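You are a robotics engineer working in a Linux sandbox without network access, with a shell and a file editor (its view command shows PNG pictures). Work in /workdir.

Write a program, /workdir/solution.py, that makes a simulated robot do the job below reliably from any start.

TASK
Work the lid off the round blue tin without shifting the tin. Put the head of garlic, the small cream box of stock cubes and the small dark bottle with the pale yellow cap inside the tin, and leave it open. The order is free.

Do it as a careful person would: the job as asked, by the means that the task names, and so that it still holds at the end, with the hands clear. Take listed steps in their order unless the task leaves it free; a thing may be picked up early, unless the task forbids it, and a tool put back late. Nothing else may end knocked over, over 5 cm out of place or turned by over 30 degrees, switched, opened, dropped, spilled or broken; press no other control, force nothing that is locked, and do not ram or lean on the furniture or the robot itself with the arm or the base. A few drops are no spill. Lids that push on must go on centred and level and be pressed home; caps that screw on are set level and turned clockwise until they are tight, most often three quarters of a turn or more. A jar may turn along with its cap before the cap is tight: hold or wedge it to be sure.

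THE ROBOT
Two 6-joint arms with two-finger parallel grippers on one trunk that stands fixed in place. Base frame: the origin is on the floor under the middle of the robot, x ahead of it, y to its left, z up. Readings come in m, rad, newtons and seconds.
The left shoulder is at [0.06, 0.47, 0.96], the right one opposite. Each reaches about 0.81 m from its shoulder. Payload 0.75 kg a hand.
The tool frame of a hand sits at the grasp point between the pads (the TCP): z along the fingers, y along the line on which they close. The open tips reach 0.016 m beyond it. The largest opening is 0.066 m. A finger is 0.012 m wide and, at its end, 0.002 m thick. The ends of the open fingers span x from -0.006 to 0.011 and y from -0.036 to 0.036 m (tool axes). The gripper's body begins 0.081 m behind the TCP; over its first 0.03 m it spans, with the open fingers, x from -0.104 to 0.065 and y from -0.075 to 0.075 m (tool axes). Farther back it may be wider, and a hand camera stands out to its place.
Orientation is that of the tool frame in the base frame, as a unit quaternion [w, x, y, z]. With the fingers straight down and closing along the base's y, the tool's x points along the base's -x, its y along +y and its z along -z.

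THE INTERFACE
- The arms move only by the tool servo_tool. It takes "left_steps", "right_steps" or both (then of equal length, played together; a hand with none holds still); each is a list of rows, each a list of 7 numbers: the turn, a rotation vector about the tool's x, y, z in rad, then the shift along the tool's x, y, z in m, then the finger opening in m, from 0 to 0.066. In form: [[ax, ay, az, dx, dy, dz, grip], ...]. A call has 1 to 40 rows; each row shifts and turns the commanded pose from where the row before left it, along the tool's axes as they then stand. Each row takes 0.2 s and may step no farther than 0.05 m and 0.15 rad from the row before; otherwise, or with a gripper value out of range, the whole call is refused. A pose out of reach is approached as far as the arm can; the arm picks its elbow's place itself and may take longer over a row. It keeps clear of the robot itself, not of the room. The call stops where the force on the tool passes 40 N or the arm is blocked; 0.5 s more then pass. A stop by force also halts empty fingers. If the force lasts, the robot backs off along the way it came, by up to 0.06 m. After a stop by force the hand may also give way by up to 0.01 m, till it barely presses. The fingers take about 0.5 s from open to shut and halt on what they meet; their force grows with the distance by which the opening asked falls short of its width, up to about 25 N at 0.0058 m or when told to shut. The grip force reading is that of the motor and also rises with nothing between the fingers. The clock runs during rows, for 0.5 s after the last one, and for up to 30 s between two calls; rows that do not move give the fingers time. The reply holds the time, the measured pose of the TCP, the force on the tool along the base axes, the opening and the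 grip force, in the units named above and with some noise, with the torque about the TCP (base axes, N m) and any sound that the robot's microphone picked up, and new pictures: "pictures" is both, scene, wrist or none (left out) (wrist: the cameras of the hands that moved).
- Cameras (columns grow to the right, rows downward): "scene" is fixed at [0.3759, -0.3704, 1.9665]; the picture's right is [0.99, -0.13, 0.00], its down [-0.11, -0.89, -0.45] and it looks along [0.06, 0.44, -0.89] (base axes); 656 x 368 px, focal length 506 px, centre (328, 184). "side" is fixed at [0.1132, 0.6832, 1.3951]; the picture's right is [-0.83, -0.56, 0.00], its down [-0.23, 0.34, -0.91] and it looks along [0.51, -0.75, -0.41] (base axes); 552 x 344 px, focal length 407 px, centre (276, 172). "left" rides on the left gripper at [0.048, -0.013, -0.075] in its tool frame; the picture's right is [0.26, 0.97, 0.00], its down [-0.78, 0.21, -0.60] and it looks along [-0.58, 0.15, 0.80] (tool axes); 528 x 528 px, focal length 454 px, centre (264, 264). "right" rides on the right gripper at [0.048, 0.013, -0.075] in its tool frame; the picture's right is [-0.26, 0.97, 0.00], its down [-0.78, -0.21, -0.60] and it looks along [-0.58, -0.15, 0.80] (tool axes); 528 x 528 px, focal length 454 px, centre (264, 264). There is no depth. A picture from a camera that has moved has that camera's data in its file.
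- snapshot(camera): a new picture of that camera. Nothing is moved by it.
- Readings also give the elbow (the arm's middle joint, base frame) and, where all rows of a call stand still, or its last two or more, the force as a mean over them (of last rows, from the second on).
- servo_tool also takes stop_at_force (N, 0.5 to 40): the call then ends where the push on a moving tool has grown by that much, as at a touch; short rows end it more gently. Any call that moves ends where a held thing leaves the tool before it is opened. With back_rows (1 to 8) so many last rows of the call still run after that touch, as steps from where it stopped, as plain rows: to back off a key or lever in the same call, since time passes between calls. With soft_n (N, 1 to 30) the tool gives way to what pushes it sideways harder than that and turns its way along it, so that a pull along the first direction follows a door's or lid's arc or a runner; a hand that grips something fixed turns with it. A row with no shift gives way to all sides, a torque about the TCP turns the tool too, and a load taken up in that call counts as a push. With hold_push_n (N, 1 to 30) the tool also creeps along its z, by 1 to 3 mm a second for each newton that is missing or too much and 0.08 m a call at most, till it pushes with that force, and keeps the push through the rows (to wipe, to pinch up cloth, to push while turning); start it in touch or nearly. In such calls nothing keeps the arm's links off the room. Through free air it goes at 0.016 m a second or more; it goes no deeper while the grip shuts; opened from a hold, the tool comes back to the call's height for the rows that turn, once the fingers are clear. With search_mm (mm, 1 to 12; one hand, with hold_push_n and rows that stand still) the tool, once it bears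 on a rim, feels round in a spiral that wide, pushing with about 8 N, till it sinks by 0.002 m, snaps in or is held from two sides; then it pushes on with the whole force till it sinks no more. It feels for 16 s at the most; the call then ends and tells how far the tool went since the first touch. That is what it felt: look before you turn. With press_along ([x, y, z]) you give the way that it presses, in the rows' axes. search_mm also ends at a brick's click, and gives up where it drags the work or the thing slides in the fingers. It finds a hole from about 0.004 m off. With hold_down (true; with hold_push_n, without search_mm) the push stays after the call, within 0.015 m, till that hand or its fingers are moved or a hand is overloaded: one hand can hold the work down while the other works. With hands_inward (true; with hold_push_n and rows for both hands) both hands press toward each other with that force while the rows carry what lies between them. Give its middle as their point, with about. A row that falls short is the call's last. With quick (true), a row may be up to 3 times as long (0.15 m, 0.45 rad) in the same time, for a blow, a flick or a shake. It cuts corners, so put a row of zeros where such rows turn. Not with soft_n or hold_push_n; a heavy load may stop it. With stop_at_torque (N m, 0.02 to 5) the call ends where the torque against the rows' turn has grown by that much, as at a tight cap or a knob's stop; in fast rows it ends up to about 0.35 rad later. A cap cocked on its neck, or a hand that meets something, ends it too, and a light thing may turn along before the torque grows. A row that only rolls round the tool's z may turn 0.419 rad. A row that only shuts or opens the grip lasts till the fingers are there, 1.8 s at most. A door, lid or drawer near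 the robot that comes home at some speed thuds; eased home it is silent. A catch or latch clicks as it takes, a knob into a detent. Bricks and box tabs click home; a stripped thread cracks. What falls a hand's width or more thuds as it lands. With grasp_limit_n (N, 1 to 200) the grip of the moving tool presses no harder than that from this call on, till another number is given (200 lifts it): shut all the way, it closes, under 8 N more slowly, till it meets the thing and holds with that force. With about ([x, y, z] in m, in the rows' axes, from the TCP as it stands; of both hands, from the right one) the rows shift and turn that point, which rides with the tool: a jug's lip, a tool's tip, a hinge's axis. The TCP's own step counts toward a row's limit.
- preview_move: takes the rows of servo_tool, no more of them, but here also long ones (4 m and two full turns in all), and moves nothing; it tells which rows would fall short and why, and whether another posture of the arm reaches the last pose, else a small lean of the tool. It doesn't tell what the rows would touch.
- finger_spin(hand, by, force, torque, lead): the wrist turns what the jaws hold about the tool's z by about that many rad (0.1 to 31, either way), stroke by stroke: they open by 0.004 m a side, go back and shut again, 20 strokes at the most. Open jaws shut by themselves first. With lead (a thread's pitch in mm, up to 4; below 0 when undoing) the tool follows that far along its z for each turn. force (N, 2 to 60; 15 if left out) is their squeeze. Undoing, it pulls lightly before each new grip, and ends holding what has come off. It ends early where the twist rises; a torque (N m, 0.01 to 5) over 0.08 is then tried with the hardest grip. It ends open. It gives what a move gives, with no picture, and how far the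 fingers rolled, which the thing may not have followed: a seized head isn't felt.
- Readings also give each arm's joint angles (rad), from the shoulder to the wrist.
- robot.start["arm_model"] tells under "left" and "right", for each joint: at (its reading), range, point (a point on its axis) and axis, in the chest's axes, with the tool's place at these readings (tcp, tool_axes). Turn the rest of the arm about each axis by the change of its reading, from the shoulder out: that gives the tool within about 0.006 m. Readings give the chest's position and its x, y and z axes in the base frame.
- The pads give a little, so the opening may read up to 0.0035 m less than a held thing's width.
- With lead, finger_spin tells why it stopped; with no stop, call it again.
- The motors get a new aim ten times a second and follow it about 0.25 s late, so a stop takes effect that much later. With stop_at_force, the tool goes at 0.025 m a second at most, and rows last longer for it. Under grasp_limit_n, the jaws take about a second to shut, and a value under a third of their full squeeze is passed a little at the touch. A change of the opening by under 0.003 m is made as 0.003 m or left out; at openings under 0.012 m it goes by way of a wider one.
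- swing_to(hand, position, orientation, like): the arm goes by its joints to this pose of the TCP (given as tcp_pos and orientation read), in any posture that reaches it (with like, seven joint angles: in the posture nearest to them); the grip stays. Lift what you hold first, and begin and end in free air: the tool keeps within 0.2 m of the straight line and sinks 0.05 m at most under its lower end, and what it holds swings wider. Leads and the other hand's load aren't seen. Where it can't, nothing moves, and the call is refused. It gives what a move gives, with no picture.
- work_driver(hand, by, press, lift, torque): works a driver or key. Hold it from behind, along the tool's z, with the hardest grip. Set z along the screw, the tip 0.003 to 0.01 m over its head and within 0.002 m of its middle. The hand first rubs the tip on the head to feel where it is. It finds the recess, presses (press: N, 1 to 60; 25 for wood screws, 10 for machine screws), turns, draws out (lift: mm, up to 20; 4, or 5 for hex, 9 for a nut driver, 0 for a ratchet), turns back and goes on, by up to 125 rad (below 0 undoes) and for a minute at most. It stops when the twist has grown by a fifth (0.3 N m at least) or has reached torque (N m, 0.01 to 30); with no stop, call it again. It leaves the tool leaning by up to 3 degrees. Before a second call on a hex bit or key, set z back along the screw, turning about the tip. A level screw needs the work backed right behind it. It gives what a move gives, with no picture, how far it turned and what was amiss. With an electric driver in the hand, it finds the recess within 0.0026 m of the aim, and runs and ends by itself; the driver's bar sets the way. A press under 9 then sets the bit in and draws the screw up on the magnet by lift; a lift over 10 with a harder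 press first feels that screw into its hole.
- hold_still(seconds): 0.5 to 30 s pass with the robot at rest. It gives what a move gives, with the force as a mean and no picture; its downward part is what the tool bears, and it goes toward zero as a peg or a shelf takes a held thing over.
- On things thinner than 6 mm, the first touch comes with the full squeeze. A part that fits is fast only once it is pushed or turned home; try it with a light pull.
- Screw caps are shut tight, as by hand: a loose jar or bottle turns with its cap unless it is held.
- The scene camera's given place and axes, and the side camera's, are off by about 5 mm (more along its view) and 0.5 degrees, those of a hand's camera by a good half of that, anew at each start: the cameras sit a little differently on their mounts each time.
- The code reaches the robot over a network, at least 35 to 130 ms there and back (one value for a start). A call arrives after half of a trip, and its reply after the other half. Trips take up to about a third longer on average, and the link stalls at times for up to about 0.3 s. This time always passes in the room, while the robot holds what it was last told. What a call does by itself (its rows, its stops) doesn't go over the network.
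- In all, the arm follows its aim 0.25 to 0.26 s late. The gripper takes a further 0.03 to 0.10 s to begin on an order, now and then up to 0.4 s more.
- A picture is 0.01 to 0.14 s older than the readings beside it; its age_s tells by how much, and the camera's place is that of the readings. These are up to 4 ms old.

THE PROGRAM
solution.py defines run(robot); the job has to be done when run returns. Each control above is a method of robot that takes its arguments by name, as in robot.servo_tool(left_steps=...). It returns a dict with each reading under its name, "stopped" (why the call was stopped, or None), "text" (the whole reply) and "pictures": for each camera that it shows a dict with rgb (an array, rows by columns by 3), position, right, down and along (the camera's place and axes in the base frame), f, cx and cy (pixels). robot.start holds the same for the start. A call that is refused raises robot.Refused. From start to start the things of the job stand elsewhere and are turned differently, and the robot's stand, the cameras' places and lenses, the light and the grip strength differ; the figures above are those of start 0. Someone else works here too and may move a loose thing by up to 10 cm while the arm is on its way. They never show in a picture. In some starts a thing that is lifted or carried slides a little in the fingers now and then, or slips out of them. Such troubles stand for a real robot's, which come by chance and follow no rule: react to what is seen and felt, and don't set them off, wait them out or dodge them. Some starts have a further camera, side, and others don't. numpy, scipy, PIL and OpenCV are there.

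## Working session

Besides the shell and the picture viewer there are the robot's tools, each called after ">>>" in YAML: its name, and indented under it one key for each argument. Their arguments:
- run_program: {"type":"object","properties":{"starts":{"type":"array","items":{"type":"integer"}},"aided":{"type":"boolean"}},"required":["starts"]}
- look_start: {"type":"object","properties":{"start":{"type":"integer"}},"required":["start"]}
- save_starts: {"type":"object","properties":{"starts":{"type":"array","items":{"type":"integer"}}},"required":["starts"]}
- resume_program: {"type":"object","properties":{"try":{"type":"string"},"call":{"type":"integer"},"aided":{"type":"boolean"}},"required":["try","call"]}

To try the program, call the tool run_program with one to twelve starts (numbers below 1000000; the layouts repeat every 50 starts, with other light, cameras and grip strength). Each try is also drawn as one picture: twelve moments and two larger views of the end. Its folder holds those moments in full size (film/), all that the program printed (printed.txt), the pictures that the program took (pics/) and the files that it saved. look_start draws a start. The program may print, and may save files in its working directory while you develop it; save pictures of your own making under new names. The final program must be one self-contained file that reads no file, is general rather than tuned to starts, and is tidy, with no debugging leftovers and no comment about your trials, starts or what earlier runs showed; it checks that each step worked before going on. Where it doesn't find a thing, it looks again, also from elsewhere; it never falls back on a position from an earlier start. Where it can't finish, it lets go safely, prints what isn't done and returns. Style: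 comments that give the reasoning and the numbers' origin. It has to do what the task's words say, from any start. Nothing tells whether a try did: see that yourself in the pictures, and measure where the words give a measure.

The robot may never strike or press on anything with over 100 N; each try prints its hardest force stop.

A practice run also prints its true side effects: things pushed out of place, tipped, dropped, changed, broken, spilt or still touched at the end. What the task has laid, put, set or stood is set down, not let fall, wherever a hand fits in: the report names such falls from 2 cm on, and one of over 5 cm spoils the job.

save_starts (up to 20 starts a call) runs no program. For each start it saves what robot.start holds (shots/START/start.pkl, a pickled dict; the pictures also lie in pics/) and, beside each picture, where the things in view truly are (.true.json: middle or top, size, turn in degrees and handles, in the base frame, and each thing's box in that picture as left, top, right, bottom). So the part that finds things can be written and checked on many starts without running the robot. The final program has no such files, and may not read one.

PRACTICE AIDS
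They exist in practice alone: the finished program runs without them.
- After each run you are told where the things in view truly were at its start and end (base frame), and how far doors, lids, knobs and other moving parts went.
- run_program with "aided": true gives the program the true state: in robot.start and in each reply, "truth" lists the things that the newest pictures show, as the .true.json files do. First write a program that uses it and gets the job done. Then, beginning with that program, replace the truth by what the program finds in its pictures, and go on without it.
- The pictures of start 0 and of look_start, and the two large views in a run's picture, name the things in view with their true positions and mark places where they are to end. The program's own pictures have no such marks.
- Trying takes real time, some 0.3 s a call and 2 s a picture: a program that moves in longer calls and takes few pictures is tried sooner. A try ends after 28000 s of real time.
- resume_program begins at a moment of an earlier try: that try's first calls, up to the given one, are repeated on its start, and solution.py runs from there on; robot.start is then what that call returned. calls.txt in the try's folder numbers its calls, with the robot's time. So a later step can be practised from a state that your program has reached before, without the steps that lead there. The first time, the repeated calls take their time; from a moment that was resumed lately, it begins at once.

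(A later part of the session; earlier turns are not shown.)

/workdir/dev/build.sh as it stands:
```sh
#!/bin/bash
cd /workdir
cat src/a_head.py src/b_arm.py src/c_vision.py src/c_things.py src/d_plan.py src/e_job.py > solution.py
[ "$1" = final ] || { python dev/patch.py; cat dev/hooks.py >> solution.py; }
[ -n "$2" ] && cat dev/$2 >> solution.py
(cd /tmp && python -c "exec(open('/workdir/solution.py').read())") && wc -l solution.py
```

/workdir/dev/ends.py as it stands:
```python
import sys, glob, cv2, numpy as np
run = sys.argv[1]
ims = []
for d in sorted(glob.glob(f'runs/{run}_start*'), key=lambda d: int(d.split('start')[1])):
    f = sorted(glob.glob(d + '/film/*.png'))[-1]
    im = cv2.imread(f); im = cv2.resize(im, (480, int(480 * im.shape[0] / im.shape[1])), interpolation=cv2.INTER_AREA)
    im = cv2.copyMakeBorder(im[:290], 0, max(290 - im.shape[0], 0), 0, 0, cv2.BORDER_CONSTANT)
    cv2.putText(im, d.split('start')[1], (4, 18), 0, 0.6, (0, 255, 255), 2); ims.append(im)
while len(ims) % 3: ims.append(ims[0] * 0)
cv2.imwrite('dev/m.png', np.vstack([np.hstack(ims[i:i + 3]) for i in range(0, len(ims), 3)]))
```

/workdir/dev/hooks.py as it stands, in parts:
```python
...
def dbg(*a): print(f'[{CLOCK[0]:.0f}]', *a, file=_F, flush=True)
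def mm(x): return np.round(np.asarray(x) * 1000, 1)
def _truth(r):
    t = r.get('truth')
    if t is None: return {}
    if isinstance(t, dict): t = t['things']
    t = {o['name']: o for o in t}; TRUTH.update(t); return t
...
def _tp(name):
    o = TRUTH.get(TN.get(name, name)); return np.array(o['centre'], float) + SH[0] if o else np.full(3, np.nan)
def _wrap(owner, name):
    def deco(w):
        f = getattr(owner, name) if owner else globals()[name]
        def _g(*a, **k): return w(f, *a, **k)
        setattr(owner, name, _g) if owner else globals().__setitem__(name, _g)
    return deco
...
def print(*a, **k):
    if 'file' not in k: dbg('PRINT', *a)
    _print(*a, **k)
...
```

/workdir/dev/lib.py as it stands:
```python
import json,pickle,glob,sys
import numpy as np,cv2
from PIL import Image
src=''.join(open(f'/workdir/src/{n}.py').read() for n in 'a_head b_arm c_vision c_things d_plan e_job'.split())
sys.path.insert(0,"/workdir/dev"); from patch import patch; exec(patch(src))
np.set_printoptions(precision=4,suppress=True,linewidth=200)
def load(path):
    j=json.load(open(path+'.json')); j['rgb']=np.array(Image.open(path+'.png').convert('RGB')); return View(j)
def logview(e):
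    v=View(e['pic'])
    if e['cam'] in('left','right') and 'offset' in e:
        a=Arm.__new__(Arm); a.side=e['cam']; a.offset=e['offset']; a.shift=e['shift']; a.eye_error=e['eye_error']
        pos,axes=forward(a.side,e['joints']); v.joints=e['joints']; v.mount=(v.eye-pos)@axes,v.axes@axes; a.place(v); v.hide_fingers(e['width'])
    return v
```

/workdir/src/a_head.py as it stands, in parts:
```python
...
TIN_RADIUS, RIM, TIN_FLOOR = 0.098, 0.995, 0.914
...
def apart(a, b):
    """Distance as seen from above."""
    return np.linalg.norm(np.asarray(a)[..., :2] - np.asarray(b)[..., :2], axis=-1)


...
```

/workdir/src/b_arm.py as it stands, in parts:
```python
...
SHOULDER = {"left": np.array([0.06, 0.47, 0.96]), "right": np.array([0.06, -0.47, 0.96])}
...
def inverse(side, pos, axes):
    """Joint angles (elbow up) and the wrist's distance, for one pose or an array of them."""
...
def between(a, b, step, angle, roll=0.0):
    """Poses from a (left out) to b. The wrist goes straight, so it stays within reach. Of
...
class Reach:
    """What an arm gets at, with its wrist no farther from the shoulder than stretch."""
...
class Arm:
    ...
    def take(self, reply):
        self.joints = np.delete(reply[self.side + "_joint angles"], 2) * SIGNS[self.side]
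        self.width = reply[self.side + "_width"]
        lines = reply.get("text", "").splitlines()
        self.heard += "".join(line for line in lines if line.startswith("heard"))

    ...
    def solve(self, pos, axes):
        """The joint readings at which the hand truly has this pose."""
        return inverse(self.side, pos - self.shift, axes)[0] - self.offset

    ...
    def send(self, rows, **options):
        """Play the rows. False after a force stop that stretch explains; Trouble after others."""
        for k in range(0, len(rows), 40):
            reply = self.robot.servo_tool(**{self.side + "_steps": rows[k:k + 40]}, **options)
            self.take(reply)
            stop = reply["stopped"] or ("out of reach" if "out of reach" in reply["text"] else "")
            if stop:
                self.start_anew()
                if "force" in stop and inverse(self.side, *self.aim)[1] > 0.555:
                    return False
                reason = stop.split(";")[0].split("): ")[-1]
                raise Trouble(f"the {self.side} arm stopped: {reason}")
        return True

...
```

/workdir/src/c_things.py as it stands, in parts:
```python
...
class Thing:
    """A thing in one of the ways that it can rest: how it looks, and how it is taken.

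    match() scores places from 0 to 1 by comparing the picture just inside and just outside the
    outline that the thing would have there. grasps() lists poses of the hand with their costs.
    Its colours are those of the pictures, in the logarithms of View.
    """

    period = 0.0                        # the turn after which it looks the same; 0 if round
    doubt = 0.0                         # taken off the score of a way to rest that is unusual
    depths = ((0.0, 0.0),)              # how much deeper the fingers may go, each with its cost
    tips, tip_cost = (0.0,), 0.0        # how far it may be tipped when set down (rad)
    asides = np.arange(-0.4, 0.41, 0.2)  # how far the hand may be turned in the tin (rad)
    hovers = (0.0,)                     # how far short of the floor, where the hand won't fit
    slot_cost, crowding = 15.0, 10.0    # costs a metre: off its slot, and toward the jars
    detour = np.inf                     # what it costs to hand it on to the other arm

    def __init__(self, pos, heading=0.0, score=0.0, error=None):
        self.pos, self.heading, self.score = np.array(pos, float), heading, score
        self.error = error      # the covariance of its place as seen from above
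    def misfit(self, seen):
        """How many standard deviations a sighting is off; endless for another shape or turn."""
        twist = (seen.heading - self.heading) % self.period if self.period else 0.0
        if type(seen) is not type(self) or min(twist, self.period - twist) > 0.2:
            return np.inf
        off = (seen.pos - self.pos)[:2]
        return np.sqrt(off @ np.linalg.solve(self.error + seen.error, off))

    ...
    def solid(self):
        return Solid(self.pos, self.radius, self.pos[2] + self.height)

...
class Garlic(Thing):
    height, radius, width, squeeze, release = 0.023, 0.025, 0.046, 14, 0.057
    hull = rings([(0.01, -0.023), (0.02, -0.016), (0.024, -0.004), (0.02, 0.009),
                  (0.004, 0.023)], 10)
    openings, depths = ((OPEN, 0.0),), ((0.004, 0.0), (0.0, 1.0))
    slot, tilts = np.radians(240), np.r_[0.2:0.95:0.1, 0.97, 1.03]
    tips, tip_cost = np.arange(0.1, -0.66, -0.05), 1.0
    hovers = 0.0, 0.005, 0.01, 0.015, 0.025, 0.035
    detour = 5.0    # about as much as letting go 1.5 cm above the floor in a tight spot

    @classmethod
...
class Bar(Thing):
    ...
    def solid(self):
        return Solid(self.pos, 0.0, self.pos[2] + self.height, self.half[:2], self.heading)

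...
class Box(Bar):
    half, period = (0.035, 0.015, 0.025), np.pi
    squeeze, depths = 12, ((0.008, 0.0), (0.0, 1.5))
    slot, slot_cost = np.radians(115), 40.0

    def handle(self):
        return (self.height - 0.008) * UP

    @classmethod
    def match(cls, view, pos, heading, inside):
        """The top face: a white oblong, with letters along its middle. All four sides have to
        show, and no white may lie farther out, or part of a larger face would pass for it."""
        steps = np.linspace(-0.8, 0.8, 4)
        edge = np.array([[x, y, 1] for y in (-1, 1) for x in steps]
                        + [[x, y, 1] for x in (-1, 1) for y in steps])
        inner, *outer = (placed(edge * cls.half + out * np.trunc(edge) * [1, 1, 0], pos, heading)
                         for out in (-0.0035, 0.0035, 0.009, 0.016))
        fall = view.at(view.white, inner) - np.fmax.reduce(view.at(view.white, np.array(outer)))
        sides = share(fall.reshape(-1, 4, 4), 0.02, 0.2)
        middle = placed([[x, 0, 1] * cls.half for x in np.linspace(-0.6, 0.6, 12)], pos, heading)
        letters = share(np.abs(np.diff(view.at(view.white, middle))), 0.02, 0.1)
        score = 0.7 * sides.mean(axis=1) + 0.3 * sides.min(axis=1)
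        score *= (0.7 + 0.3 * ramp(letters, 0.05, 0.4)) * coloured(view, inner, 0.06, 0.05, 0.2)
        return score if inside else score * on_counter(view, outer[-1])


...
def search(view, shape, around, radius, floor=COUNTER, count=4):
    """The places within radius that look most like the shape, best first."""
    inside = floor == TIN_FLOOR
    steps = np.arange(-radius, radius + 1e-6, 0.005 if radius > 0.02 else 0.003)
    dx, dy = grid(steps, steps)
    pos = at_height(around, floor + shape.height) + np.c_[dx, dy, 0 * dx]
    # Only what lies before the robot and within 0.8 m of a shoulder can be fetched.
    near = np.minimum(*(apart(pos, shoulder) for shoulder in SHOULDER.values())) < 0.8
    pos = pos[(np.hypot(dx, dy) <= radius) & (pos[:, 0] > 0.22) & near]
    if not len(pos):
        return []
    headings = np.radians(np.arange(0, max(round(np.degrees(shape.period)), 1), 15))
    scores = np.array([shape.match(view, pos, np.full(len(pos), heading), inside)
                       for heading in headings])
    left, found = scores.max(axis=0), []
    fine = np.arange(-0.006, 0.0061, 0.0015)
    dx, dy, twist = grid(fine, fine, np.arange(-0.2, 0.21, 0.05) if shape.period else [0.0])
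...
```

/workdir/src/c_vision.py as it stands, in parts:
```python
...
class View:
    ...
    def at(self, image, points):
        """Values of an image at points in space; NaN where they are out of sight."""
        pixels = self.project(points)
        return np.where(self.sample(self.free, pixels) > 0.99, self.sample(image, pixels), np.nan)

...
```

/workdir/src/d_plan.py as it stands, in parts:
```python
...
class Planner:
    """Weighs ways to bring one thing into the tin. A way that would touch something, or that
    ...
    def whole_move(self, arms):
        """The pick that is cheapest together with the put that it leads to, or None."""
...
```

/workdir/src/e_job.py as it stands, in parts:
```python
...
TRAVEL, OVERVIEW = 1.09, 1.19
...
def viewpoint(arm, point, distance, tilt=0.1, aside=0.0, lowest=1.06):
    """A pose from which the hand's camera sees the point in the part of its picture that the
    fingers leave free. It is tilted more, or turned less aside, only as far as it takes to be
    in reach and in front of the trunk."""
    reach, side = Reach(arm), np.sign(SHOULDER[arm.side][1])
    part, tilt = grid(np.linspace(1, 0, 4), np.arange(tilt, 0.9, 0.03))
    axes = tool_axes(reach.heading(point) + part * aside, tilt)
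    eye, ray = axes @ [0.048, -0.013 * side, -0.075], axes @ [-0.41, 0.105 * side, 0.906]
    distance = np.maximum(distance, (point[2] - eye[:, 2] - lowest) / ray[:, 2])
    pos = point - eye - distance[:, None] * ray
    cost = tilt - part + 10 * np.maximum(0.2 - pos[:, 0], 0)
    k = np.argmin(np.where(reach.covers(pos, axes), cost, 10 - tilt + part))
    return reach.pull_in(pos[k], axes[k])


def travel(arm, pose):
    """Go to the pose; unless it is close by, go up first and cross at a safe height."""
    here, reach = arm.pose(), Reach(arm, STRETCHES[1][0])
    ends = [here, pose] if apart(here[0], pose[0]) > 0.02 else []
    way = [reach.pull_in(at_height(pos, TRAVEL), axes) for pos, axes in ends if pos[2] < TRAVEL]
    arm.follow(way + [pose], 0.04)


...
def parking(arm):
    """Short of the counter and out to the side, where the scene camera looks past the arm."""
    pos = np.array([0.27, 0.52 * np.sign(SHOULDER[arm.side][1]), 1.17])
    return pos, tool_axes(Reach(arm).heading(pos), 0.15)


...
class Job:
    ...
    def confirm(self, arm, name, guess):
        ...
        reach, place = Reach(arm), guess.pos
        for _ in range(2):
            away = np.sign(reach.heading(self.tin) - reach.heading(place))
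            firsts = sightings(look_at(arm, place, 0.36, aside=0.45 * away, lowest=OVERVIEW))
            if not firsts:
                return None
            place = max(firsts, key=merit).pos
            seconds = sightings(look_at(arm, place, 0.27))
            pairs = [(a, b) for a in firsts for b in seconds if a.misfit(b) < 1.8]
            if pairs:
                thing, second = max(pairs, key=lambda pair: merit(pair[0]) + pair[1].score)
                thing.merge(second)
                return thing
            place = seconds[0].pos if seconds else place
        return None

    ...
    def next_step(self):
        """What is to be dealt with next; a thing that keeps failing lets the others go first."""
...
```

```bash
cd /workdir && cat > dev/t44.py <<'E'
import sys; sys.path.insert(0,'/workdir/dev')
from lib import *
class Fake(Arm):
    def __init__(s,side):
        s.side=side; s.offset=np.zeros(6); s.shift=np.zeros(3); s.worst=[]
    def follow(s,poses,step=0.03):
        path=[s.pose()]
        for pose in poses:
            part = between(path[-1], pose, step, 0.1)
            roll = np.array([s.solve(*each)[5] for each in path[-1:] + part])
            if np.abs(np.diff(roll)).max() > 4.5:
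                part = between(path[-1], pose, step, 0.1, roll[-1] - roll[0])
            path+=part
        q,span=inverse(s.side,np.array([p for p,a in path]),np.array([a for p,a in path]))
        s.worst=dict(bend=q[:,4].max(),straight=q[:,4].min(),roll=np.abs(q[:,[3,5]]).max(),span=span.max(),jump=np.abs(np.diff(q,axis=0)).max() if len(q)>1 else 0,lift=q[:,1].min(),swing=np.abs(q[:,0]).max())
        s.joints=q[-1]
def go(a,start,pose):
    a.joints=inverse(a.side,*start)[0]; travel(a,pose); return a.worst
if __name__=='__main__':
    a=Fake('left')
    a.joints=np.array([-1.433,0.227,0.869,0.148,1.958,-0.67]); st=a.pose()
    for aw in (-.45,.45):
        p=viewpoint(a,np.array([0.257,0.442,0.933]),0.36,aside=aw,lowest=OVERVIEW); print(p[0],inverse('left',*p)[0],{k:round(v,2) for k,v in go(a,st,p).items()})
    rng=np.random.default_rng(0)
    for side in ('left','right'):
        a=Fake(side); sg=np.sign(SHOULDER[side][1])
        for x in (0.23,0.26,0.28,0.30,0.32,0.35,0.4):
            row=''
            for y in np.arange(0.6,-0.21,-0.05)*sg:
                pt=np.array([x,y,0.933]); bad=set()
                for aw in (-.45,.45):
                    p1=viewpoint(a,pt,0.36,aside=aw,lowest=OVERVIEW); p2=viewpoint(a,pt,0.27)
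                    for s,e in ((parking(a),p1),(p1,p2),(p2,parking(a)),(viewpoint(a,np.array([.6,.42*sg,.91]),.42,lowest=OVERVIEW),p1),(viewpoint(a,np.array([.45,-.0*sg,.91]),.36,lowest=OVERVIEW),p1)):
                        w=go(a,s,e)
                        if w['bend']>2.17: bad.add('b')
                        if w['jump']>0.45: bad.add('j')
                        if w['roll']>3.0: bad.add('r')
                        if w['span']>0.6: bad.add('s')
                row+=f"{''.join(sorted(bad)) or '.':4}"
            print(side,x,row)
E
python dev/t44.py; python - <<'E'
import pickle
d=pickle.load(open('/workdir/shots/0/start.pkl','rb'))
for j in d['arm_model']['left']['joints'] if 'joints' in d['arm_model']['left'] else d['arm_model']['left']: print(j if isinstance(j,str) else j.get('range'))
E
```

```text
[-0.2431  0.4622  1.19  ] [ 3.0866 -0.0534  1.1948  0.1401  2.0693 -3.0486] {'bend': np.float64(2.07), 'straight': np.float64(1.89), 'roll': np.float64(3.05), 'span': np.float64(0.57), 'jump': np.float64(6.19), 'lift': np.float64(-0.37), 'swing': np.float64(3.1)}
[0.1375 0.3757 1.19  ] [-1.0435 -0.6717  1.6936  0.1128  2.0952 -1.2945] {'bend': np.float64(2.1), 'straight': np.float64(1.91), 'roll': np.float64(1.3), 'span': np.float64(0.57), 'jump': np.float64(0.15), 'lift': np.float64(-0.67), 'swing': np.float64(1.43)}
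left 0.23 jr  bjr bjr bjr bjr bjr .   .   .   .   .   .   .   .   .   .   .   
left 0.26 j   bjr bjr bjr bjr .   .   .   .   .   .   .   .   .   .   .   .   
left 0.28 .   .   .   bjr .   .   .   .   .   .   .   .   .   .   .   .   .   
left 0.3 .   .   .   .   .   .   .   .   .   .   .   .   .   .   .   .   .   
left 0.32 .   .   .   .   .   .   .   .   .   .   .   .   .   .   .   .   .   
left 0.35 .   .   .   .   .   .   .   .   .   .   .   .   .   .   .   .   .   
left 0.4 .   .   .   .   .   .   .   .   .   .   .   .   .   .   .   .   .   
right 0.23 jr  bjr bjr bjr bjr bjr .   .   .   .   .   .   .   .   .   .   .   
right 0.26 j   bjr bjr bjr bjr .   .   .   .   .   .   .   .   .   .   .   .   
right 0.28 .   .   .   bjr .   .   .   .   .   .   .   .   .   .   .   .   .   
right 0.3 .   .   .   .   .   .   .   .   .   .   .   .   .   .   .   .   .   
right 0.32 .   .   .   .   .   .   .   .   .   .   .   .   .   .   .   .   .   
right 0.35 .   .   .   .   .   .   .   .   .   .   .   .   .   .   .   .   .   
right 0.4 .   .   .   .   .   .   .   .   .   .   .   .   .   .   .   .   .   
at
range
point
axis
slides
tcp
tool_axes
```

```bash
cd /workdir && cat > /tmp/edit_proof.py <<'E'
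def sub(path, old, new):
    s=open(path).read(); assert s.count(old)==1,(s.count(old),old); open(path,'w').write(s.replace(old,new))
J='/workdir/src/e_job.py'; T='/workdir/src/c_things.py'
sub(J,'''    reach, side = Reach(arm), np.sign(SHOULDER[arm.side][1])
    part, tilt''','''    reach, side = Reach(arm), np.sign(SHOULDER[arm.side][1])
    # The wrist cannot bend far enough to aim any nearer, but the picture takes in 10 cm more.
    point = np.array([max(point[0], 0.31), *point[1:]])
    part, tilt''')
sub(J,'''            pairs = [(a, b) for a in firsts for b in seconds if a.misfit(b) < 1.8]
''','''            pairs = [(a, b) for a in firsts for b in seconds
                     if a.misfit(b) < 1.8 and (a.score + b.score) / 2 > a.proof]
''')
sub(T,'''    doubt = 0.0                         # taken off the score of a way to rest that is unusual
''','''    doubt = 0.0                         # taken off the score of a way to rest that is unusual
    proof = 0.5                         # a mean score in two close looks that no jar comes up to
''')
sub(T,'''    height, radius, width, squeeze, release = 0.023, 0.025, 0.046, 14, 0.057
''','''    height, radius, width, squeeze, release, proof = 0.023, 0.025, 0.046, 14, 0.057, 0.56
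''')
sub(T,'''    half, period = (0.035, 0.015, 0.025), np.pi
''','''    half, period, proof = (0.035, 0.015, 0.025), np.pi, 0.72
''')
sub(T,'''    # Only what lies before the robot and within 0.8 m of a shoulder can be fetched.
''','''    # The counter begins 0.28 m ahead or more, and a hand gets 0.8 m from its shoulder.
''')
sub(T,"(pos[:, 0] > 0.22) & near","(pos[:, 0] > 0.28) & near")
E
python /tmp/edit_proof.py; python dev/t44.py | tail -14; python - <<'E'
import json,numpy as np
L=json.load(open('/workdir/dev/layouts.json'))
for k in ('box','gar','bot'):
    a=np.array([np.array(l[k][:2])-l['tin'] for l in L.values() if k in l and l[k]]); print(k,len(a),a.min(0),a.max(0))
import sys; sys.path.insert(0,'/workdir/dev')
from lib import *
v=load('/workdir/runs/040_start48/pics/115_scene')
x=np.arange(0.2,0.36,0.01); 
for y in (0.2,0.0,-0.25): print(y,dict(zip(x.round(2).tolist(),v.at(v.warm,np.c_[x,0*x+y,0*x+0.91]).round(2).astype(float).round(2).tolist())))
E
```

```text
left 0.23 .   .   .   .   .   .   .   .   .   .   .   .   .   .   .   .   .   
left 0.26 .   .   .   .   .   .   .   .   .   .   .   .   .   .   .   .   .   
left 0.28 .   .   .   .   .   .   .   .   .   .   .   .   .   .   .   .   .   
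left 0.3 .   .   .   .   .   .   .   .   .   .   .   .   .   .   .   .   .   
left 0.32 .   .   .   .   .   .   .   .   .   .   .   .   .   .   .   .   .   
left 0.35 .   .   .   .   .   .   .   .   .   .   .   .   .   .   .   .   .   
left 0.4 .   .   .   .   .   .   .   .   .   .   .   .   .   .   .   .   .   
right 0.23 .   .   .   .   .   .   .   .   .   .   .   .   .   .   .   .   .   
right 0.26 .   .   .   .   .   .   .   .   .   .   .   .   .   .   .   .   .   
right 0.28 .   .   .   .   .   .   .   .   .   .   .   .   .   .   .   .   .   
right 0.3 .   .   .   .   .   .   .   .   .   .   .   .   .   .   .   .   .   
right 0.32 .   .   .   .   .   .   .   .   .   .   .   .   .   .   .   .   .   
right 0.35 .   .   .   .   .   .   .   .   .   .   .   .   .   .   .   .   .   
right 0.4 .   .   .   .   .   .   .   .   .   .   .   .   .   .   .   .   .   
box 40 [-0.133  0.132] [0.097 0.328]
gar 40 [-0.138 -0.31 ] [ 0.036 -0.143]
bot 40 [0.124 0.041] [0.258 0.207]
0.2 {0.2: 0.04, 0.21: 0.04, 0.22: 0.05, 0.23: 0.04, 0.24: 0.04, 0.25: 0.04, 0.26: 0.08, 0.27: 0.24, 0.28: 0.25, 0.29: 0.25, 0.3: 0.23, 0.31: 0.23, 0.32: 0.24, 0.33: 0.25, 0.34: 0.25, 0.35: 0.25}
0.0 {0.2: -0.03, 0.21: -0.04, 0.22: -0.03, 0.23: -0.02, 0.24: -0.04, 0.25: -0.04, 0.26: 0.1, 0.27: 0.21, 0.28: 0.19, 0.29: 0.2, 0.3: 0.2, 0.31: 0.2, 0.32: 0.2, 0.33: 0.2, 0.34: -0.06, 0.35: -0.02}
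-0.25 {0.2: 0.03, 0.21: 0.02, 0.22: 0.03, 0.23: 0.03, 0.24: 0.05, 0.25: 0.06, 0.26: 0.08, 0.27: 0.24, 0.28: 0.21, 0.29: 0.22, 0.3: 0.21, 0.31: 0.22, 0.32: 0.22, 0.33: 0.23, 0.34: 0.25, 0.35: 0.22}
```

```bash
cd /workdir && sed -i 's/The counter begins 0.28 m ahead or more/The counter begins 0.26 m ahead or more/; s/(pos\[:, 0\] > 0.28) \& near/(pos[:, 0] > 0.26) \& near/' src/c_things.py && grep -n "0.26" src/c_things.py && cat > dev/t45.py <<'E'
import sys; sys.path.insert(0,'/workdir/dev')
from t44 import *
arms=[Fake('left'),Fake('right')]
for ty in (-0.12,0.08):
    tin=np.array([0.44,ty,RIM])
    box=Box(np.array([0.425,ty+0.03,0.939]),2.1)
    for x in (0.28,0.31,0.35):
        row=[]
        for dy in (-0.42,-0.35,-0.28,-0.2,-0.13,-0.07):
            g=Garlic([x,ty+dy,0.933])
            if apart(g.pos,tin)<0.125: row.append('   -   '); continue
            p=Planner(g,tin,[box.solid()],[]).whole_move(arms); row.append(f'{p.arm.side[0]}{p.cost:5.1f} ' if p else ' none  ')
        print('gar',ty,x,*row,flush=True)
    for x in (0.29,0.33):
      for h in (0,0.8,1.57,2.36):
        row=[]
        for dy in (0.08,0.2,0.3,0.36,0.42):
            g=Box([x,ty+dy,0.935],h)
            if apart(g.pos,tin)<0.135: row.append('   -   '); continue
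            p=Planner(g,tin,[],[]).whole_move(arms); row.append(f'{p.arm.side[0]}{p.cost:5.1f} ' if p else ' none  ')
        print('box',ty,x,h,*row,flush=True)
E
timeout 560 python dev/t45.py
```

```text
291:    # The counter begins 0.26 m ahead or more, and a hand gets 0.8 m from its shoulder.
293:    pos = pos[(np.hypot(dx, dy) <= radius) & (pos[:, 0] > 0.26) & near]
gar -0.12 0.28 r  0.9  r  0.8  r  0.9  r  1.1  r  1.0  r  1.0 
gar -0.12 0.31 r  1.2  r  0.8  r  0.9  r  1.1  r  1.0  r  1.1 
gar -0.12 0.35 r  0.9  r  0.8  r  1.2  r  1.1  r  1.1     -   
box -0.12 0.29 0 r  1.1  r  1.8  l  2.0  l  1.9  l  1.8 
box -0.12 0.29 0.8 r  0.6  r  0.6  r  0.2  l  2.6  l  2.5 
box -0.12 0.29 1.57 r  0.8  r  0.7  r  0.6  l  2.3  l  2.4 
box -0.12 0.29 2.36 r  1.4  r  2.9  l  1.6  l  1.6  l  1.6 
box -0.12 0.33 0 r  2.4  r  2.2  l  1.9  l  1.8  l  1.7 
box -0.12 0.33 0.8 r  3.9  r  0.5  r  0.8  l  2.5  l  2.4 
box -0.12 0.33 1.57 r  4.3  r  0.7  r  1.2  l  2.4  l  2.5 
box -0.12 0.33 2.36 r  2.6  r  3.7  l  1.7  l  1.6  l  1.6 
gar 0.08 0.28 r  0.8  r  0.8  l  1.2  l  0.9  l  1.0  l  1.0 
gar 0.08 0.31 r  0.8  r  0.8  l  1.2  l  0.9  l  0.9  l  1.1 
gar 0.08 0.35 r  0.8  r  0.8  l  1.3  l  0.9  l  1.1     -   
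box 0.08 0.29 0 l  1.4  l  1.2  l  1.0  l  1.0  l  1.0 
box 0.08 0.29 0.8 l  1.6  l  1.7  l  1.4  l  1.2  l  1.0 
box 0.08 0.29 1.57 l  1.0  l  0.9  l  1.2  l  1.4  l  1.4 
box 0.08 0.29 2.36 l  0.9  l  0.8  l  0.9  l  1.0  l  1.2 
box 0.08 0.33 0 l  2.3  l  1.1  l  1.0  l  0.9  l  0.9 
box 0.08 0.33 0.8 l  5.8  l  1.7  l  1.4  l  1.2  l  1.0 
box 0.08 0.33 1.57 l  2.0  l  1.0  l  1.3  l  1.5  l  1.5 
box 0.08 0.33 2.36 l  1.7  l  0.8  l  0.9  l  1.0  l  1.2 
```

```bash
cd /workdir && cat > dev/faint.py <<'E'

# dev: in starts with a side camera, the scene camera misses the true thing, so the sweep has to find it
_guess0 = Job.guess
def guess(self, view):
    _guess0(self, view)
    if FAINT[0]:
        name = self.next_step()[0]
        if name in self.guesses:
            self.guesses[name] = [g for g in self.guesses[name] if apart(g.pos, _tp(name)) > 0.05]
Job.guess = guess
FAINT = [True]
@_wrap(Job, 'confirm')
def _w(f, s, arm, name, g):
    r = f(s, arm, name, g); dbg('CONFIRM', name, arm.side, type(g).__name__, round(float(g.score), 2), mm(g.pos - _tp(name))[:2], '->', r and mm(r.pos - _tp(name))[:2]); return r
_run1 = run
def run(robot):
    t = _truth(robot.start).get('head of garlic')
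    FAINT[0] = not (t and abs(t['centre'][0] - 0.358) < 0.002 and abs(t['centre'][1] + 0.224) < 0.002)
    _run1(robot)
E
dev/build.sh hooks faint.py
```

```text
1806 solution.py
```

>>> run_program:
  starts: [48,102,104,108,146,141]
  aided: true

```text
start 48: the program ran to its end; ended at 239 s after 155 calls; force stops 0; side effects: none; picture: runs/042_start48/film.png
truly, at the start (base frame, m): biscuit tin middle [0.44, -0.02, 0.952], turned -90.0 degrees; bottle of vanilla essence middle [0.684, 0.086, 0.965], turned 73.0 degrees; head of garlic middle [0.358, -0.224, 0.933], turned 25.0 degrees; box of stock cubes middle [0.488, 0.206, 0.935], turned -154.0 degrees; lid middle [0.44, -0.02, 0.998], turned -90.0 degrees
truly, at the end (base frame, m): biscuit tin middle [0.442, -0.018, 0.952], turned -90.0 degrees; bottle of vanilla essence middle [0.498, -0.021, 0.969], turned 79.0 degrees; head of garlic middle [0.422, -0.058, 0.937], turned 22.0 degrees; box of stock cubes middle [0.427, 0.013, 0.939], turned 118.0 degrees; rice cooker lever middle [0.483, -0.412, 0.974], slid to -0.0 (shut 0.0, open 0.016); lid middle [0.499, 0.464, 0.93], turned -40.0 degrees; rice cooker lid middle [0.64, -0.39, 1.135], turned -90.0 degrees; rice cooker pot middle [0.64, -0.39, 1.033], turned -90.0 degrees; rice cooker middle [0.634, -0.391, 1.005], turned -82.0 degrees
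truly, parts that move: rice cooker lever slides from 0 (shut) to 16 (open) mm: -0 at the start, -0 to -0 on the way, -0 at the end; third counter drawer slides from 0 (shut) to 370 (open) mm: 0 at the start, 0 to 0 on the way, 0 at the end
Done.

start 102: the program ran to its end; ended at 344 s after 231 calls; force stops 1, the hardest at 40 N; side effects: none; picture: runs/042_start102/film.png
truly, at the start (base frame, m): biscuit tin middle [0.44, -0.12, 0.952], turned -90.0 degrees; bottle of vanilla essence middle [0.672, 0.048, 0.965], turned -104.0 degrees; head of garlic middle [0.32, -0.269, 0.933], turned 56.0 degrees; box of stock cubes middle [0.349, 0.181, 0.935], turned -135.0 degrees; lid middle [0.44, -0.12, 0.998], turned -90.0 degrees; rice cooker lever middle [0.483, -0.512, 0.974], slid to -0.0 (shut 0.0, open 0.016); jar of honey middle [0.68, -0.16, 0.962], turned -75.0 degrees
truly, at the end (base frame, m): biscuit tin middle [0.44, -0.119, 0.952], turned -90.0 degrees; bottle of vanilla essence middle [0.488, -0.132, 0.969], turned -119.0 degrees; head of garlic middle [0.42, -0.146, 0.937], turned 51.0 degrees; box of stock cubes middle [0.446, -0.064, 0.939], turned -111.0 degrees; rice cooker lever middle [0.483, -0.512, 0.974], slid to -0.0 (shut 0.0, open 0.016); lid middle [0.426, 0.417, 0.93], turned -51.0 degrees; rice cooker lid middle [0.64, -0.49, 1.135], turned -90.0 degrees; rice cooker pot middle [0.64, -0.49, 1.033], turned -90.0 degrees; rice cooker middle [0.634, -0.491, 1.005], turned -82.0 degrees
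truly, parts that move: rice cooker lever slides from 0 (shut) to 16 (open) mm: -0 at the start, -0 to -0 on the way, -0 at the end; third counter drawer slides from 0 (shut) to 370 (open) mm: 0 at the start, 0 to 0 on the way, 0 at the end; second counter drawer slides from 0 (shut) to 370 (open) mm: 0 at the start, 0 to 0 on the way, 0 at the end; first counter drawer slides from 0 (shut) to 370 (open) mm: 0 at the start, 0 to 0 on the way, 0 at the end
Done.

start 104: the program ran to its end; ended at 346 s after 241 calls; force stops 0; side effects: none; picture: runs/042_start104/film.png
truly, at the start (base frame, m): biscuit tin middle [0.44, 0.08, 0.952], turned -90.0 degrees; bottle of vanilla essence middle [0.613, 0.181, 0.965], turned -39.0 degrees; head of garlic middle [0.379, -0.168, 0.933], turned 16.0 degrees; box of stock cubes middle [0.436, 0.269, 0.935], turned 126.0 degrees; lid middle [0.44, 0.08, 0.998], turned -90.0 degrees; rice cooker lever middle [0.483, -0.312, 0.974], slid to -0.0 (shut 0.0, open 0.016); rice cooker lid middle [0.64, -0.29, 1.135], turned -90.0 degrees; rice cooker pot middle [0.64, -0.29, 1.033], turned -90.0 degrees; rice cooker middle [0.634, -0.291, 1.005], turned -82.0 degrees
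truly, at the end (base frame, m): biscuit tin middle [0.441, 0.082, 0.952], turned -90.0 degrees; bottle of vanilla essence middle [0.5, 0.095, 0.969], turned -39.0 degrees; head of garlic middle [0.455, 0.038, 0.937], turned 1.0 degrees; box of stock cubes middle [0.424, 0.12, 0.939], turned 113.0 degrees; lid middle [0.506, 0.506, 0.93], turned -38.0 degrees; rice cooker lever middle [0.483, -0.312, 0.974], slid to -0.0 (shut 0.0, open 0.016); rice cooker lid middle [0.64, -0.29, 1.135], turned -90.0 degrees
truly, parts that move: rice cooker lever slides from 0 (shut) to 16 (open) mm: -0 at the start, -0 to -0 on the way, -0 at the end; third counter drawer slides from 0 (shut) to 370 (open) mm: 0 at the start, 0 to 0 on the way, 0 at the end; fourth counter drawer slides from 0 (shut) to 370 (open) mm: 0 at the start, 0 to 0 on the way, 0 at the end
Done.

start 108: the program ran to its end; ended at 348 s after 234 calls; force stops 0; side effects: none; picture: runs/042_start108/film.png
truly, at the start (base frame, m): biscuit tin middle [0.54, -0.02, 0.952], turned -90.0 degrees; bottle of vanilla essence middle [0.724, 0.185, 0.965], turned -46.0 degrees; head of garlic middle [0.517, -0.21, 0.933], turned -176.0 degrees; box of stock cubes middle [0.583, 0.179, 0.935], turned 124.0 degrees; rice cooker lever middle [0.583, -0.412, 0.974], slid to -0.0 (shut 0.0, open 0.016); rice cooker lid middle [0.74, -0.39, 1.135], turned -90.0 degrees
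truly, at the end (base frame, m): biscuit tin middle [0.538, -0.022, 0.952], turned -92.0 degrees; bottle of vanilla essence middle [0.586, -0.034, 0.969], turned -69.0 degrees; head of garlic middle [0.493, -0.066, 0.936], turned 177.0 degrees; box of stock cubes middle [0.521, 0.006, 0.939], turned 136.0 degrees; rice cooker lever middle [0.583, -0.412, 0.974], slid to -0.0 (shut 0.0, open 0.016); lid middle [0.604, 0.444, 0.93], turned -55.0 degrees
truly, parts that move: rice cooker lever slides from 0 (shut) to 16 (open) mm: -0 at the start, -0 to -0 on the way, -0 at the end; third counter drawer slides from 0 (shut) to 370 (open) mm: 0 at the start, 0 to 0 on the way, 0 at the end; second counter drawer slides from 0 (shut) to 370 (open) mm: 0 at the start, 0 to 0 on the way, 0 at the end
Done.

start 146: the program ran to its end; ended at 524 s after 366 calls; force stops 0; side effects: none; picture: runs/042_start146/film.png
truly, at the start (base frame, m): biscuit tin middle [0.54, 0.08, 0.952], turned -90.0 degrees; bottle of vanilla essence middle [0.782, 0.285, 0.965], turned -103.0 degrees; head of garlic middle [0.522, -0.175, 0.933], turned -90.0 degrees; box of stock cubes middle [0.524, 0.223, 0.935], turned 3.0 degrees; lid middle [0.54, 0.08, 0.998], turned -90.0 degrees; rice cooker lever middle [0.583, -0.312, 0.974], slid to -0.0 (shut 0.0, open 0.016)
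truly, at the end (base frame, m): biscuit tin middle [0.54, 0.081, 0.952], turned -90.0 degrees; bottle of vanilla essence middle [0.599, 0.093, 0.969], turned -109.0 degrees; head of garlic middle [0.575, 0.04, 0.936], turned -93.0 degrees; box of stock cubes middle [0.526, 0.093, 0.939], turned -39.0 degrees; lid middle [0.601, 0.461, 0.929], turned -52.0 degrees; rice cooker lever middle [0.583, -0.312, 0.974], slid to -0.0 (shut 0.0, open 0.016)
truly, parts that move: rice cooker lever slides from 0 (shut) to 16 (open) mm: -0 at the start, -0 to -0 on the way, -0 at the end; third counter drawer slides from 0 (shut) to 370 (open) mm: 0 at the start, 0 to 0 on the way, 0 at the end; fourth counter drawer slides from 0 (shut) to 370 (open) mm: 0 at the start, 0 to 0 on the way, 0 at the end
Trouble with the head of garlic: the left arm stopped: the held thing left the tool.
Trouble with the head of garlic: the left arm stopped: the held thing left the tool.
Done.

start 141: the program ran to its end; ended at 327 s after 224 calls; force stops 0; side effects: none; picture: runs/042_start141/film.png
truly, at the start (base frame, m): biscuit tin middle [0.44, -0.07, 0.952], turned -90.0 degrees; bottle of vanilla essence middle [0.669, 0.064, 0.965], turned -89.0 degrees; head of garlic middle [0.42, -0.36, 0.933], turned -132.0 degrees; box of stock cubes middle [0.387, 0.184, 0.935], turned -13.0 degrees; lid middle [0.44, -0.07, 0.998], turned -90.0 degrees
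truly, at the end (base frame, m): biscuit tin middle [0.44, -0.069, 0.952], turned -90.0 degrees; bottle of vanilla essence middle [0.502, -0.071, 0.969], turned -83.0 degrees; head of garlic middle [0.422, -0.108, 0.937], turned -65.0 degrees; box of stock cubes middle [0.427, -0.036, 0.939], turned -65.0 degrees; rice cooker lever middle [0.483, -0.462, 0.974], slid to -0.0 (shut 0.0, open 0.016); lid middle [0.493, 0.408, 0.93], turned -52.0 degrees; rice cooker lid middle [0.64, -0.44, 1.135], turned -90.0 degrees; rice cooker pot middle [0.64, -0.44, 1.033], turned -90.0 degrees; rice cooker middle [0.634, -0.441, 1.005], turned -82.0 degrees
truly, parts that move: rice cooker lever slides from 0 (shut) to 16 (open) mm: -0 at the start, -0 to -0 on the way, -0 at the end; third counter drawer slides from 0 (shut) to 370 (open) mm: 0 at the start, 0 to 0 on the way, 0 at the end; second counter drawer slides from 0 (shut) to 370 (open) mm: 0 at the start, 0 to 0 on the way, 0 at the end; first counter drawer slides from 0 (shut) to 370 (open) mm: 0 at the start, 0 to 0 on the way, 0 at the end; fourth counter drawer slides from 0 (shut) to 370 (open) mm: 0 at the start, 0 to 0 on the way, 0 at the end
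Done.
```

```bash
cd /workdir && for d in runs/042_*; do echo == $d; grep "CONFIRM\|STOP\|PICK\|GOT\|PRINT\|DOWN\|HEARD" $d/dbg.txt | cut -c1-200; done; grep -B4 -A3 STOP runs/042_start102/dbg.txt | cut -c1-200;  grep -B6 -A3 STOP runs/042_start146/dbg.txt | cut -c1-200
```

```text
== runs/042_start102
[50] HEARD ['heard: pop']
[52] STOP servo_tool stopped in row 3 (left hand): the force on the tool passed its limit at 40 N (the readings are from after the stop); the commanded pose is now the measured one
[73] DOWN 2.7 ()  w 0.0183
[150] CONFIRM box of stock cubes right Box 1.0 [-2.2  0.9] -> [-4.6 -6.2]
[150] PICK box of stock cubes right cost 0.8 gap 25.1 open 58.0 err [-4.6 -6.2 -0. ]
[160] GOT box of stock cubes err [-5.6 -8.2 -0. ] w 0.0295
[184] DOWN -1.1 (0.003,) ('foot', np.float64(0.0), 'tilt', 2) w 0.0291
[228] CONFIRM head of garlic right Garlic 1.0 [ 2.1 -0.6] -> [ 1.5 -0.3]
[228] PICK head of garlic right cost 1.1 gap 12.8 open 66.0 err [ 1.5 -0.3  0. ]
[237] GOT head of garlic err [ 2.3 -0.3  0. ] w 0.0428
[256] DOWN -2.2 (0.003,) ('foot', np.float64(-6.0), 'tilt', 20) w 0.0428
[302] CONFIRM small bottle left Bottle 1.0 [-15.1  -0.9] -> [-2.2  3.2]
[302] PICK small bottle left cost 0.0 gap 80.2 open 48.0 err [-2.2  3.2  0. ]
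[310] GOT small bottle err [-3.9  1.4  0. ] w 0.0208
[330] DOWN -0.2 (0.003,) ('foot', np.float64(0.0), 'tilt', 0) w 0.0208
[344] PRINT Done.
== runs/042_start104
[44] HEARD ['heard: pop']
[68] DOWN 1.7 ()  w 0.0202
[144] CONFIRM box of stock cubes left Box 1.0 [-0.5  2.2] -> [-1.4  1.4]
[144] PICK box of stock cubes left cost 0.9 gap 29.0 open 58.0 err [-1.4  1.4  0. ]
[156] GOT box of stock cubes err [-2.   0.6  0. ] w 0.0291
[178] DOWN -0.3 (0.003,) ('foot', np.float64(0.0), 'tilt', 0) w 0.0291
[224] CONFIRM head of garlic left Garlic 0.98 [ 2.7 -1. ] -> [-1.9  0.2]
[224] PICK head of garlic left cost 1.2 gap 12.7 open 66.0 err [-1.9  0.2  0. ]
[237] GOT head of garlic err [-0.3 -0.2  0. ] w 0.0445
[260] DOWN -2.9 (0.003,) ('foot', np.float64(-8.0), 'tilt', 23) w 0.0445
[304] CONFIRM small bottle left Bottle 0.95 [0.9 5.7] -> [-1.7  3.2]
[304] PICK small bottle left cost 0.0 gap 53.3 open 48.0 err [-1.7  3.2 -0. ]
[314] GOT small bottle err [-4.3  5.  -0. ] w 0.0227
[334] DOWN 2.5 (0.003,) ('foot', np.float64(0.0), 'tilt', 1) w 0.021
[346] PRINT Done.
== runs/042_start108
[47] HEARD ['heard: pop']
[70] DOWN 0.9 ()  w 0.0194
[85] CONFIRM box of stock cubes right Box 0.66 [ 137.7 -479.7] -> None
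[92] CONFIRM box of stock cubes left Box 0.66 [ 137.7 -479.7] -> None
[158] CONFIRM box of stock cubes left Box 1.0 [-3.4  3.6] -> [-2.4  0.8]
[158] PICK box of stock cubes left cost 0.4 gap 26.6 open 58.0 err [-2.4  0.8 -0. ]
[168] GOT box of stock cubes err [-4.1  1.  -0. ] w 0.029
[184] DOWN -1.0 (0.0,) ('foot', np.float64(8.0), 'tilt', 8) w 0.029
[229] CONFIRM head of garlic right Garlic 0.97 [2.1 1. ] -> [1.8 0.1]
[229] PICK head of garlic right cost 1.6 gap 15.1 open 66.0 err [ 1.8  0.1 -0. ]
[239] GOT head of garlic err [-2.1  2.3 -1. ] w 0.0467
[258] DOWN -1.0 (0.0,) ('foot', np.float64(11.0), 'tilt', 13) w 0.0467
[309] CONFIRM small bottle left Bottle 1.0 [-5.5  2.8] -> [-4.5  1.8]
[309] PICK small bottle left cost 0.0 gap 91.5 open 48.0 err [-4.5  1.8 -0. ]
[317] GOT small bottle err [-5.8  2.5 -0. ] w 0.0235
[335] DOWN 2.4 (0.003,) ('foot', np.float64(0.0), 'tilt', 2) w 0.0223
[348] PRINT Done.
== runs/042_start141
[47] HEARD ['heard: pop']
[69] DOWN 3.0 ()  w 0.0182
[145] CONFIRM box of stock cubes left Box 1.0 [ 2.7 -0.8] -> [2.6 0.2]
[145] PICK box of stock cubes left cost 0.4 gap 26.6 open 58.0 err [2.6 0.2 0. ]
[159] GOT box of stock cubes err [ 3.2 -0.5  0. ] w 0.029
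[175] DOWN -0.8 (0.0,) ('foot', np.float64(5.0), 'tilt', 8) w 0.029
[217] CONFIRM head of garlic right Garlic 0.85 [2.8 1.1] -> [0.7 1.7]
[217] PICK head of garlic right cost 0.9 gap 12.0 open 66.0 err [ 0.7  1.7 -0. ]
[226] GOT head of garlic err [ 0.8  2.4 -0. ] w 0.044
[241] DOWN -1.5 (0.003,) ('foot', np.float64(-15.0), 'tilt', 38) w 0.044
[286] CONFIRM small bottle left Bottle 1.0 [-2.4 -0.8] -> [-2.1  0.7]
[286] PICK small bottle left cost 0.0 gap 73.7 open 48.0 err [-2.1  0.7  0. ]
[295] GOT small bottle err [-3.7  1.9  0. ] w 0.021
[314] DOWN 2.2 (0.003,) ('foot', np.float64(0.0), 'tilt', 1) w 0.021
[327] PRINT Done.
== runs/042_start146
[45] HEARD ['heard: pop']
[65] DOWN 2.9 ()  w 0.02
[82] CONFIRM box of stock cubes right Box 0.7 [ 207.9 -395.5] -> None
[88] CONFIRM box of stock cubes left Box 0.7 [ 207.9 -395.5] -> None
[154] CONFIRM box of stock cubes left Box 1.0 [ 0.1 -2.1] -> [-1.   0.1]
[154] PICK box of stock cubes left cost 3.7 gap 10.4 open 48.0 err [-1.   0.1 -0. ]
[164] GOT box of stock cubes err [-0.9  1.4 -1. ] w 0.0303
[180] DOWN 1.7 (0.003,) ('foot', np.float64(0.0), 'tilt', 7) w 0.0292
[223] CONFIRM head of garlic right Garlic 1.0 [0.  0.8] -> [1.8 0.5]
[223] PICK head of garlic right cost 0.8 gap 12.0 open 66.0 err [1.8 0.5 0. ]
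[234] GOT head of garlic err [0.6 1.6 0. ] w 0.0448
[254] DOWN -0.5 (0.003,) ('foot', np.float64(-4.0), 'tilt', 1) w 0.0448
[300] CONFIRM head of garlic left Garlic 0.91 [4.3 0.2] -> [ 1.5 -0.6]
[300] PICK head of garlic left cost 1.0 gap 12.1 open 66.0 err [ 1.5 -0.6  0. ]
[311] GOT head of garlic err [1.1 0.8 0. ] w 0.0448
[314] STOP servo_tool stopped in row 5 (left hand): the held thing left the tool; the commanded pose is now the measured one
[314] PRINT Trouble with the head of garlic: the left arm stopped: the held thing left the tool.
[356] CONFIRM head of garlic left Garlic 0.98 [ 3.9 -3.3] -> [ 2.8 -2.1]
[356] PICK head of garlic left cost 1.2 gap 12.3 open 66.0 err [ 2.8 -2.1 -0. ]
[366] GOT head of garlic err [ 3.8  1.7 -0. ] w 0.0437
[368] STOP servo_tool stopped in row 5 (left hand): the held thing left the tool; the commanded pose is now the measured one
[372] PRINT Trouble with the head of garlic: the left arm stopped: the held thing left the tool.
[413] CONFIRM head of garlic left Garlic 0.85 [5.  1.1] -> [ 3.5 -2.9]
[413] PICK head of garlic left cost 1.2 gap 12.3 open 66.0 err [ 3.5 -2.9  1. ]
[425] GOT head of garlic err [0.4 2.2 1. ] w 0.0459
[439] DOWN -0.2 (0.0,) ('foot', np.float64(-8.0), 'tilt', 65) w 0.0459
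[484] CONFIRM small bottle left Bottle 1.0 [-4.4 -0.6] -> [-3.6 -0.1]
[484] PICK small bottle left cost 0.0 gap 66.5 open 48.0 err [-3.6 -0.1  0. ]
[493] GOT small bottle err [-3.7  2.   0. ] w 0.0211
[511] DOWN 1.9 (0.003,) ('foot', np.float64(0.0), 'tilt', 0) w 0.0207
[524] PRINT Done.
== runs/042_start48
[51] HEARD ['heard: pop']
[72] DOWN 4.9 ()  w 0.02
[90] CONFIRM box of stock cubes left Box 1.0 [0.3 0.3] -> [ 2.7 -0.6]
[90] PICK box of stock cubes left cost 1.1 gap 27.3 open 58.0 err [ 2.7 -0.6 -0. ]
[107] GOT box of stock cubes err [ 3.8 -1.8 -0. ] w 0.0293
[128] DOWN -0.3 (0.003,) ('foot', np.float64(0.0), 'tilt', 0) w 0.0293
[147] CONFIRM head of garlic right Garlic 1.0 [-0.7 -1. ] -> [-0.7  2.8]
[147] PICK head of garlic right cost 1.0 gap 12.4 open 66.0 err [-0.7  2.8  0. ]
[156] GOT head of garlic err [-2.3  1.9  0. ] w 0.0428
[173] DOWN -4.3 (0.003,) ('foot', np.float64(-9.0), 'tilt', 19) w 0.0428
[191] CONFIRM small bottle left Bottle 1.0 [1.4 0.9] -> [-2.2 -2.2]
[191] PICK small bottle left cost 0.0 gap 64.5 open 48.0 err [-2.2 -2.2  0. ]
[203] GOT small bottle err [-3.5 -1.   0. ] w 0.0227
[226] DOWN 1.3 (0.003,) ('foot', np.float64(0.0), 'tilt', 1) w 0.0225
[239] PRINT Done.
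[47]   grip l 0.0 0.0184
[50] HEARD ['heard: pop']
[50]   go l [ 436.7 -118.  1046.3] tilt 54 err [0.1 0.3 3.7] [ 0.1 -0.1 -0. ] trim [  4.1   1.2 -10.2] w 0.0183
[51]   go l [ 435.  -115.3 1091.3] tilt 54 err [-0.1  0.  -1.2] [0.6 0.  0.1] trim [  4.1   1.2 -10.2] w 0.0183
[52] STOP servo_tool stopped in row 3 (left hand): the force on the tool passed its limit at 40 N (the readings are from after the stop); the commanded pose is now the measured one
[57]   go l [ 417.2  422.1 1091.3] tilt 55 err [ 1.4 -1.6 -3.2] [-1.1  0.  -0.4] trim [0. 0. 0.] w 0.0183
[59]   go l [ 417.2  422.1 1015.3] tilt 54 err [ 1.9 -2.4 -3.4] [-1.   0.3 -0.6] trim [0. 0. 0.] w 0.0183
[60]   go l [417.2 422.1 985.3] tilt 54 err [ 2.1 -2.1 -2.7] [-0.8  0.3 -0.4] trim [0. 0. 0.] w 0.0183
[304]   see 64 Garlic 0.02 [(0.71, [1.8, 0.9])]
[305]   grip l 0.066 0.0659
[307]   go l [446.6 -63.5 936.1] tilt 40 err [ 2.4 -1.1  1.1] [-0.3  0.5  0.4] trim [-2.   2.9 -8.8] w 0.0659
[310]   go l [446.6 -63.5 936.1] tilt 40 err [1.2 0.4 2.7] [ 0.2 -0.1 -0.2] trim [ 0.4  1.8 -7.7] w 0.0659
[311]   grip l 0.0 0.0448
[311] GOT head of garlic err [1.1 0.8 0. ] w 0.0448
[314] STOP servo_tool stopped in row 5 (left hand): the held thing left the tool; the commanded pose is now the measured one
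[314] PRINT Trouble with the head of garlic: the left arm stopped: the held thing left the tool.
[319]   go l [ 270.  520. 1170.] tilt 9 err [ 0.   3.7 -4.2] [-2.2 -0.3 -0. ] trim [0. 0. 0.] w 0.0
[321]   grip l 0.066 0.0655
--
[361]   go l [391.9 -38.4 979.6] tilt 47 err [-0.3  0.1  5.6] [-1.1 -0.5  0.1] trim [0. 0. 0.] w 0.0655
[361]   see 80 Garlic 0.02 [(0.95, [7.7, -2.3])]
[362]   grip l 0.066 0.0655
[364]   go l [450.8 -57.7 935.9] tilt 45 err [ 0.  -1.7  1. ] [ 0.1  0.4 -0.2] trim [-0.3  0.1  5.6] w 0.0655
[366]   grip l 0.0 0.0437
[366] GOT head of garlic err [ 3.8  1.7 -0. ] w 0.0437
[368] STOP servo_tool stopped in row 5 (left hand): the held thing left the tool; the commanded pose is now the measured one
[371]   grip l 0.057 0.0573
[372] PRINT Trouble with the head of garlic: the left arm stopped: the held thing left the tool.
[376]   go l [ 270.  520. 1170.] tilt 9 err [ 0.8  4.8 -3.1] [-1.7 -0.2 -0.1] trim [0. 0. 0.] w 0.0573
```

```bash
cd /workdir && cat > /tmp/edit_still.py <<'E'
def sub(path, old, new):
    s=open(path).read(); assert s.count(old)==1,(s.count(old),old); open(path,'w').write(s.replace(old,new))
sub('/workdir/src/b_arm.py','''                    return False
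                reason =''','''                    return False
                # Fingers that have lost their load take half a second to shut and show it.
                self.take(self.robot.hold_still(seconds=0.5))
                reason =''')
E
python /tmp/edit_still.py; python dev/ends.py 040
```

```text
(no output)
```

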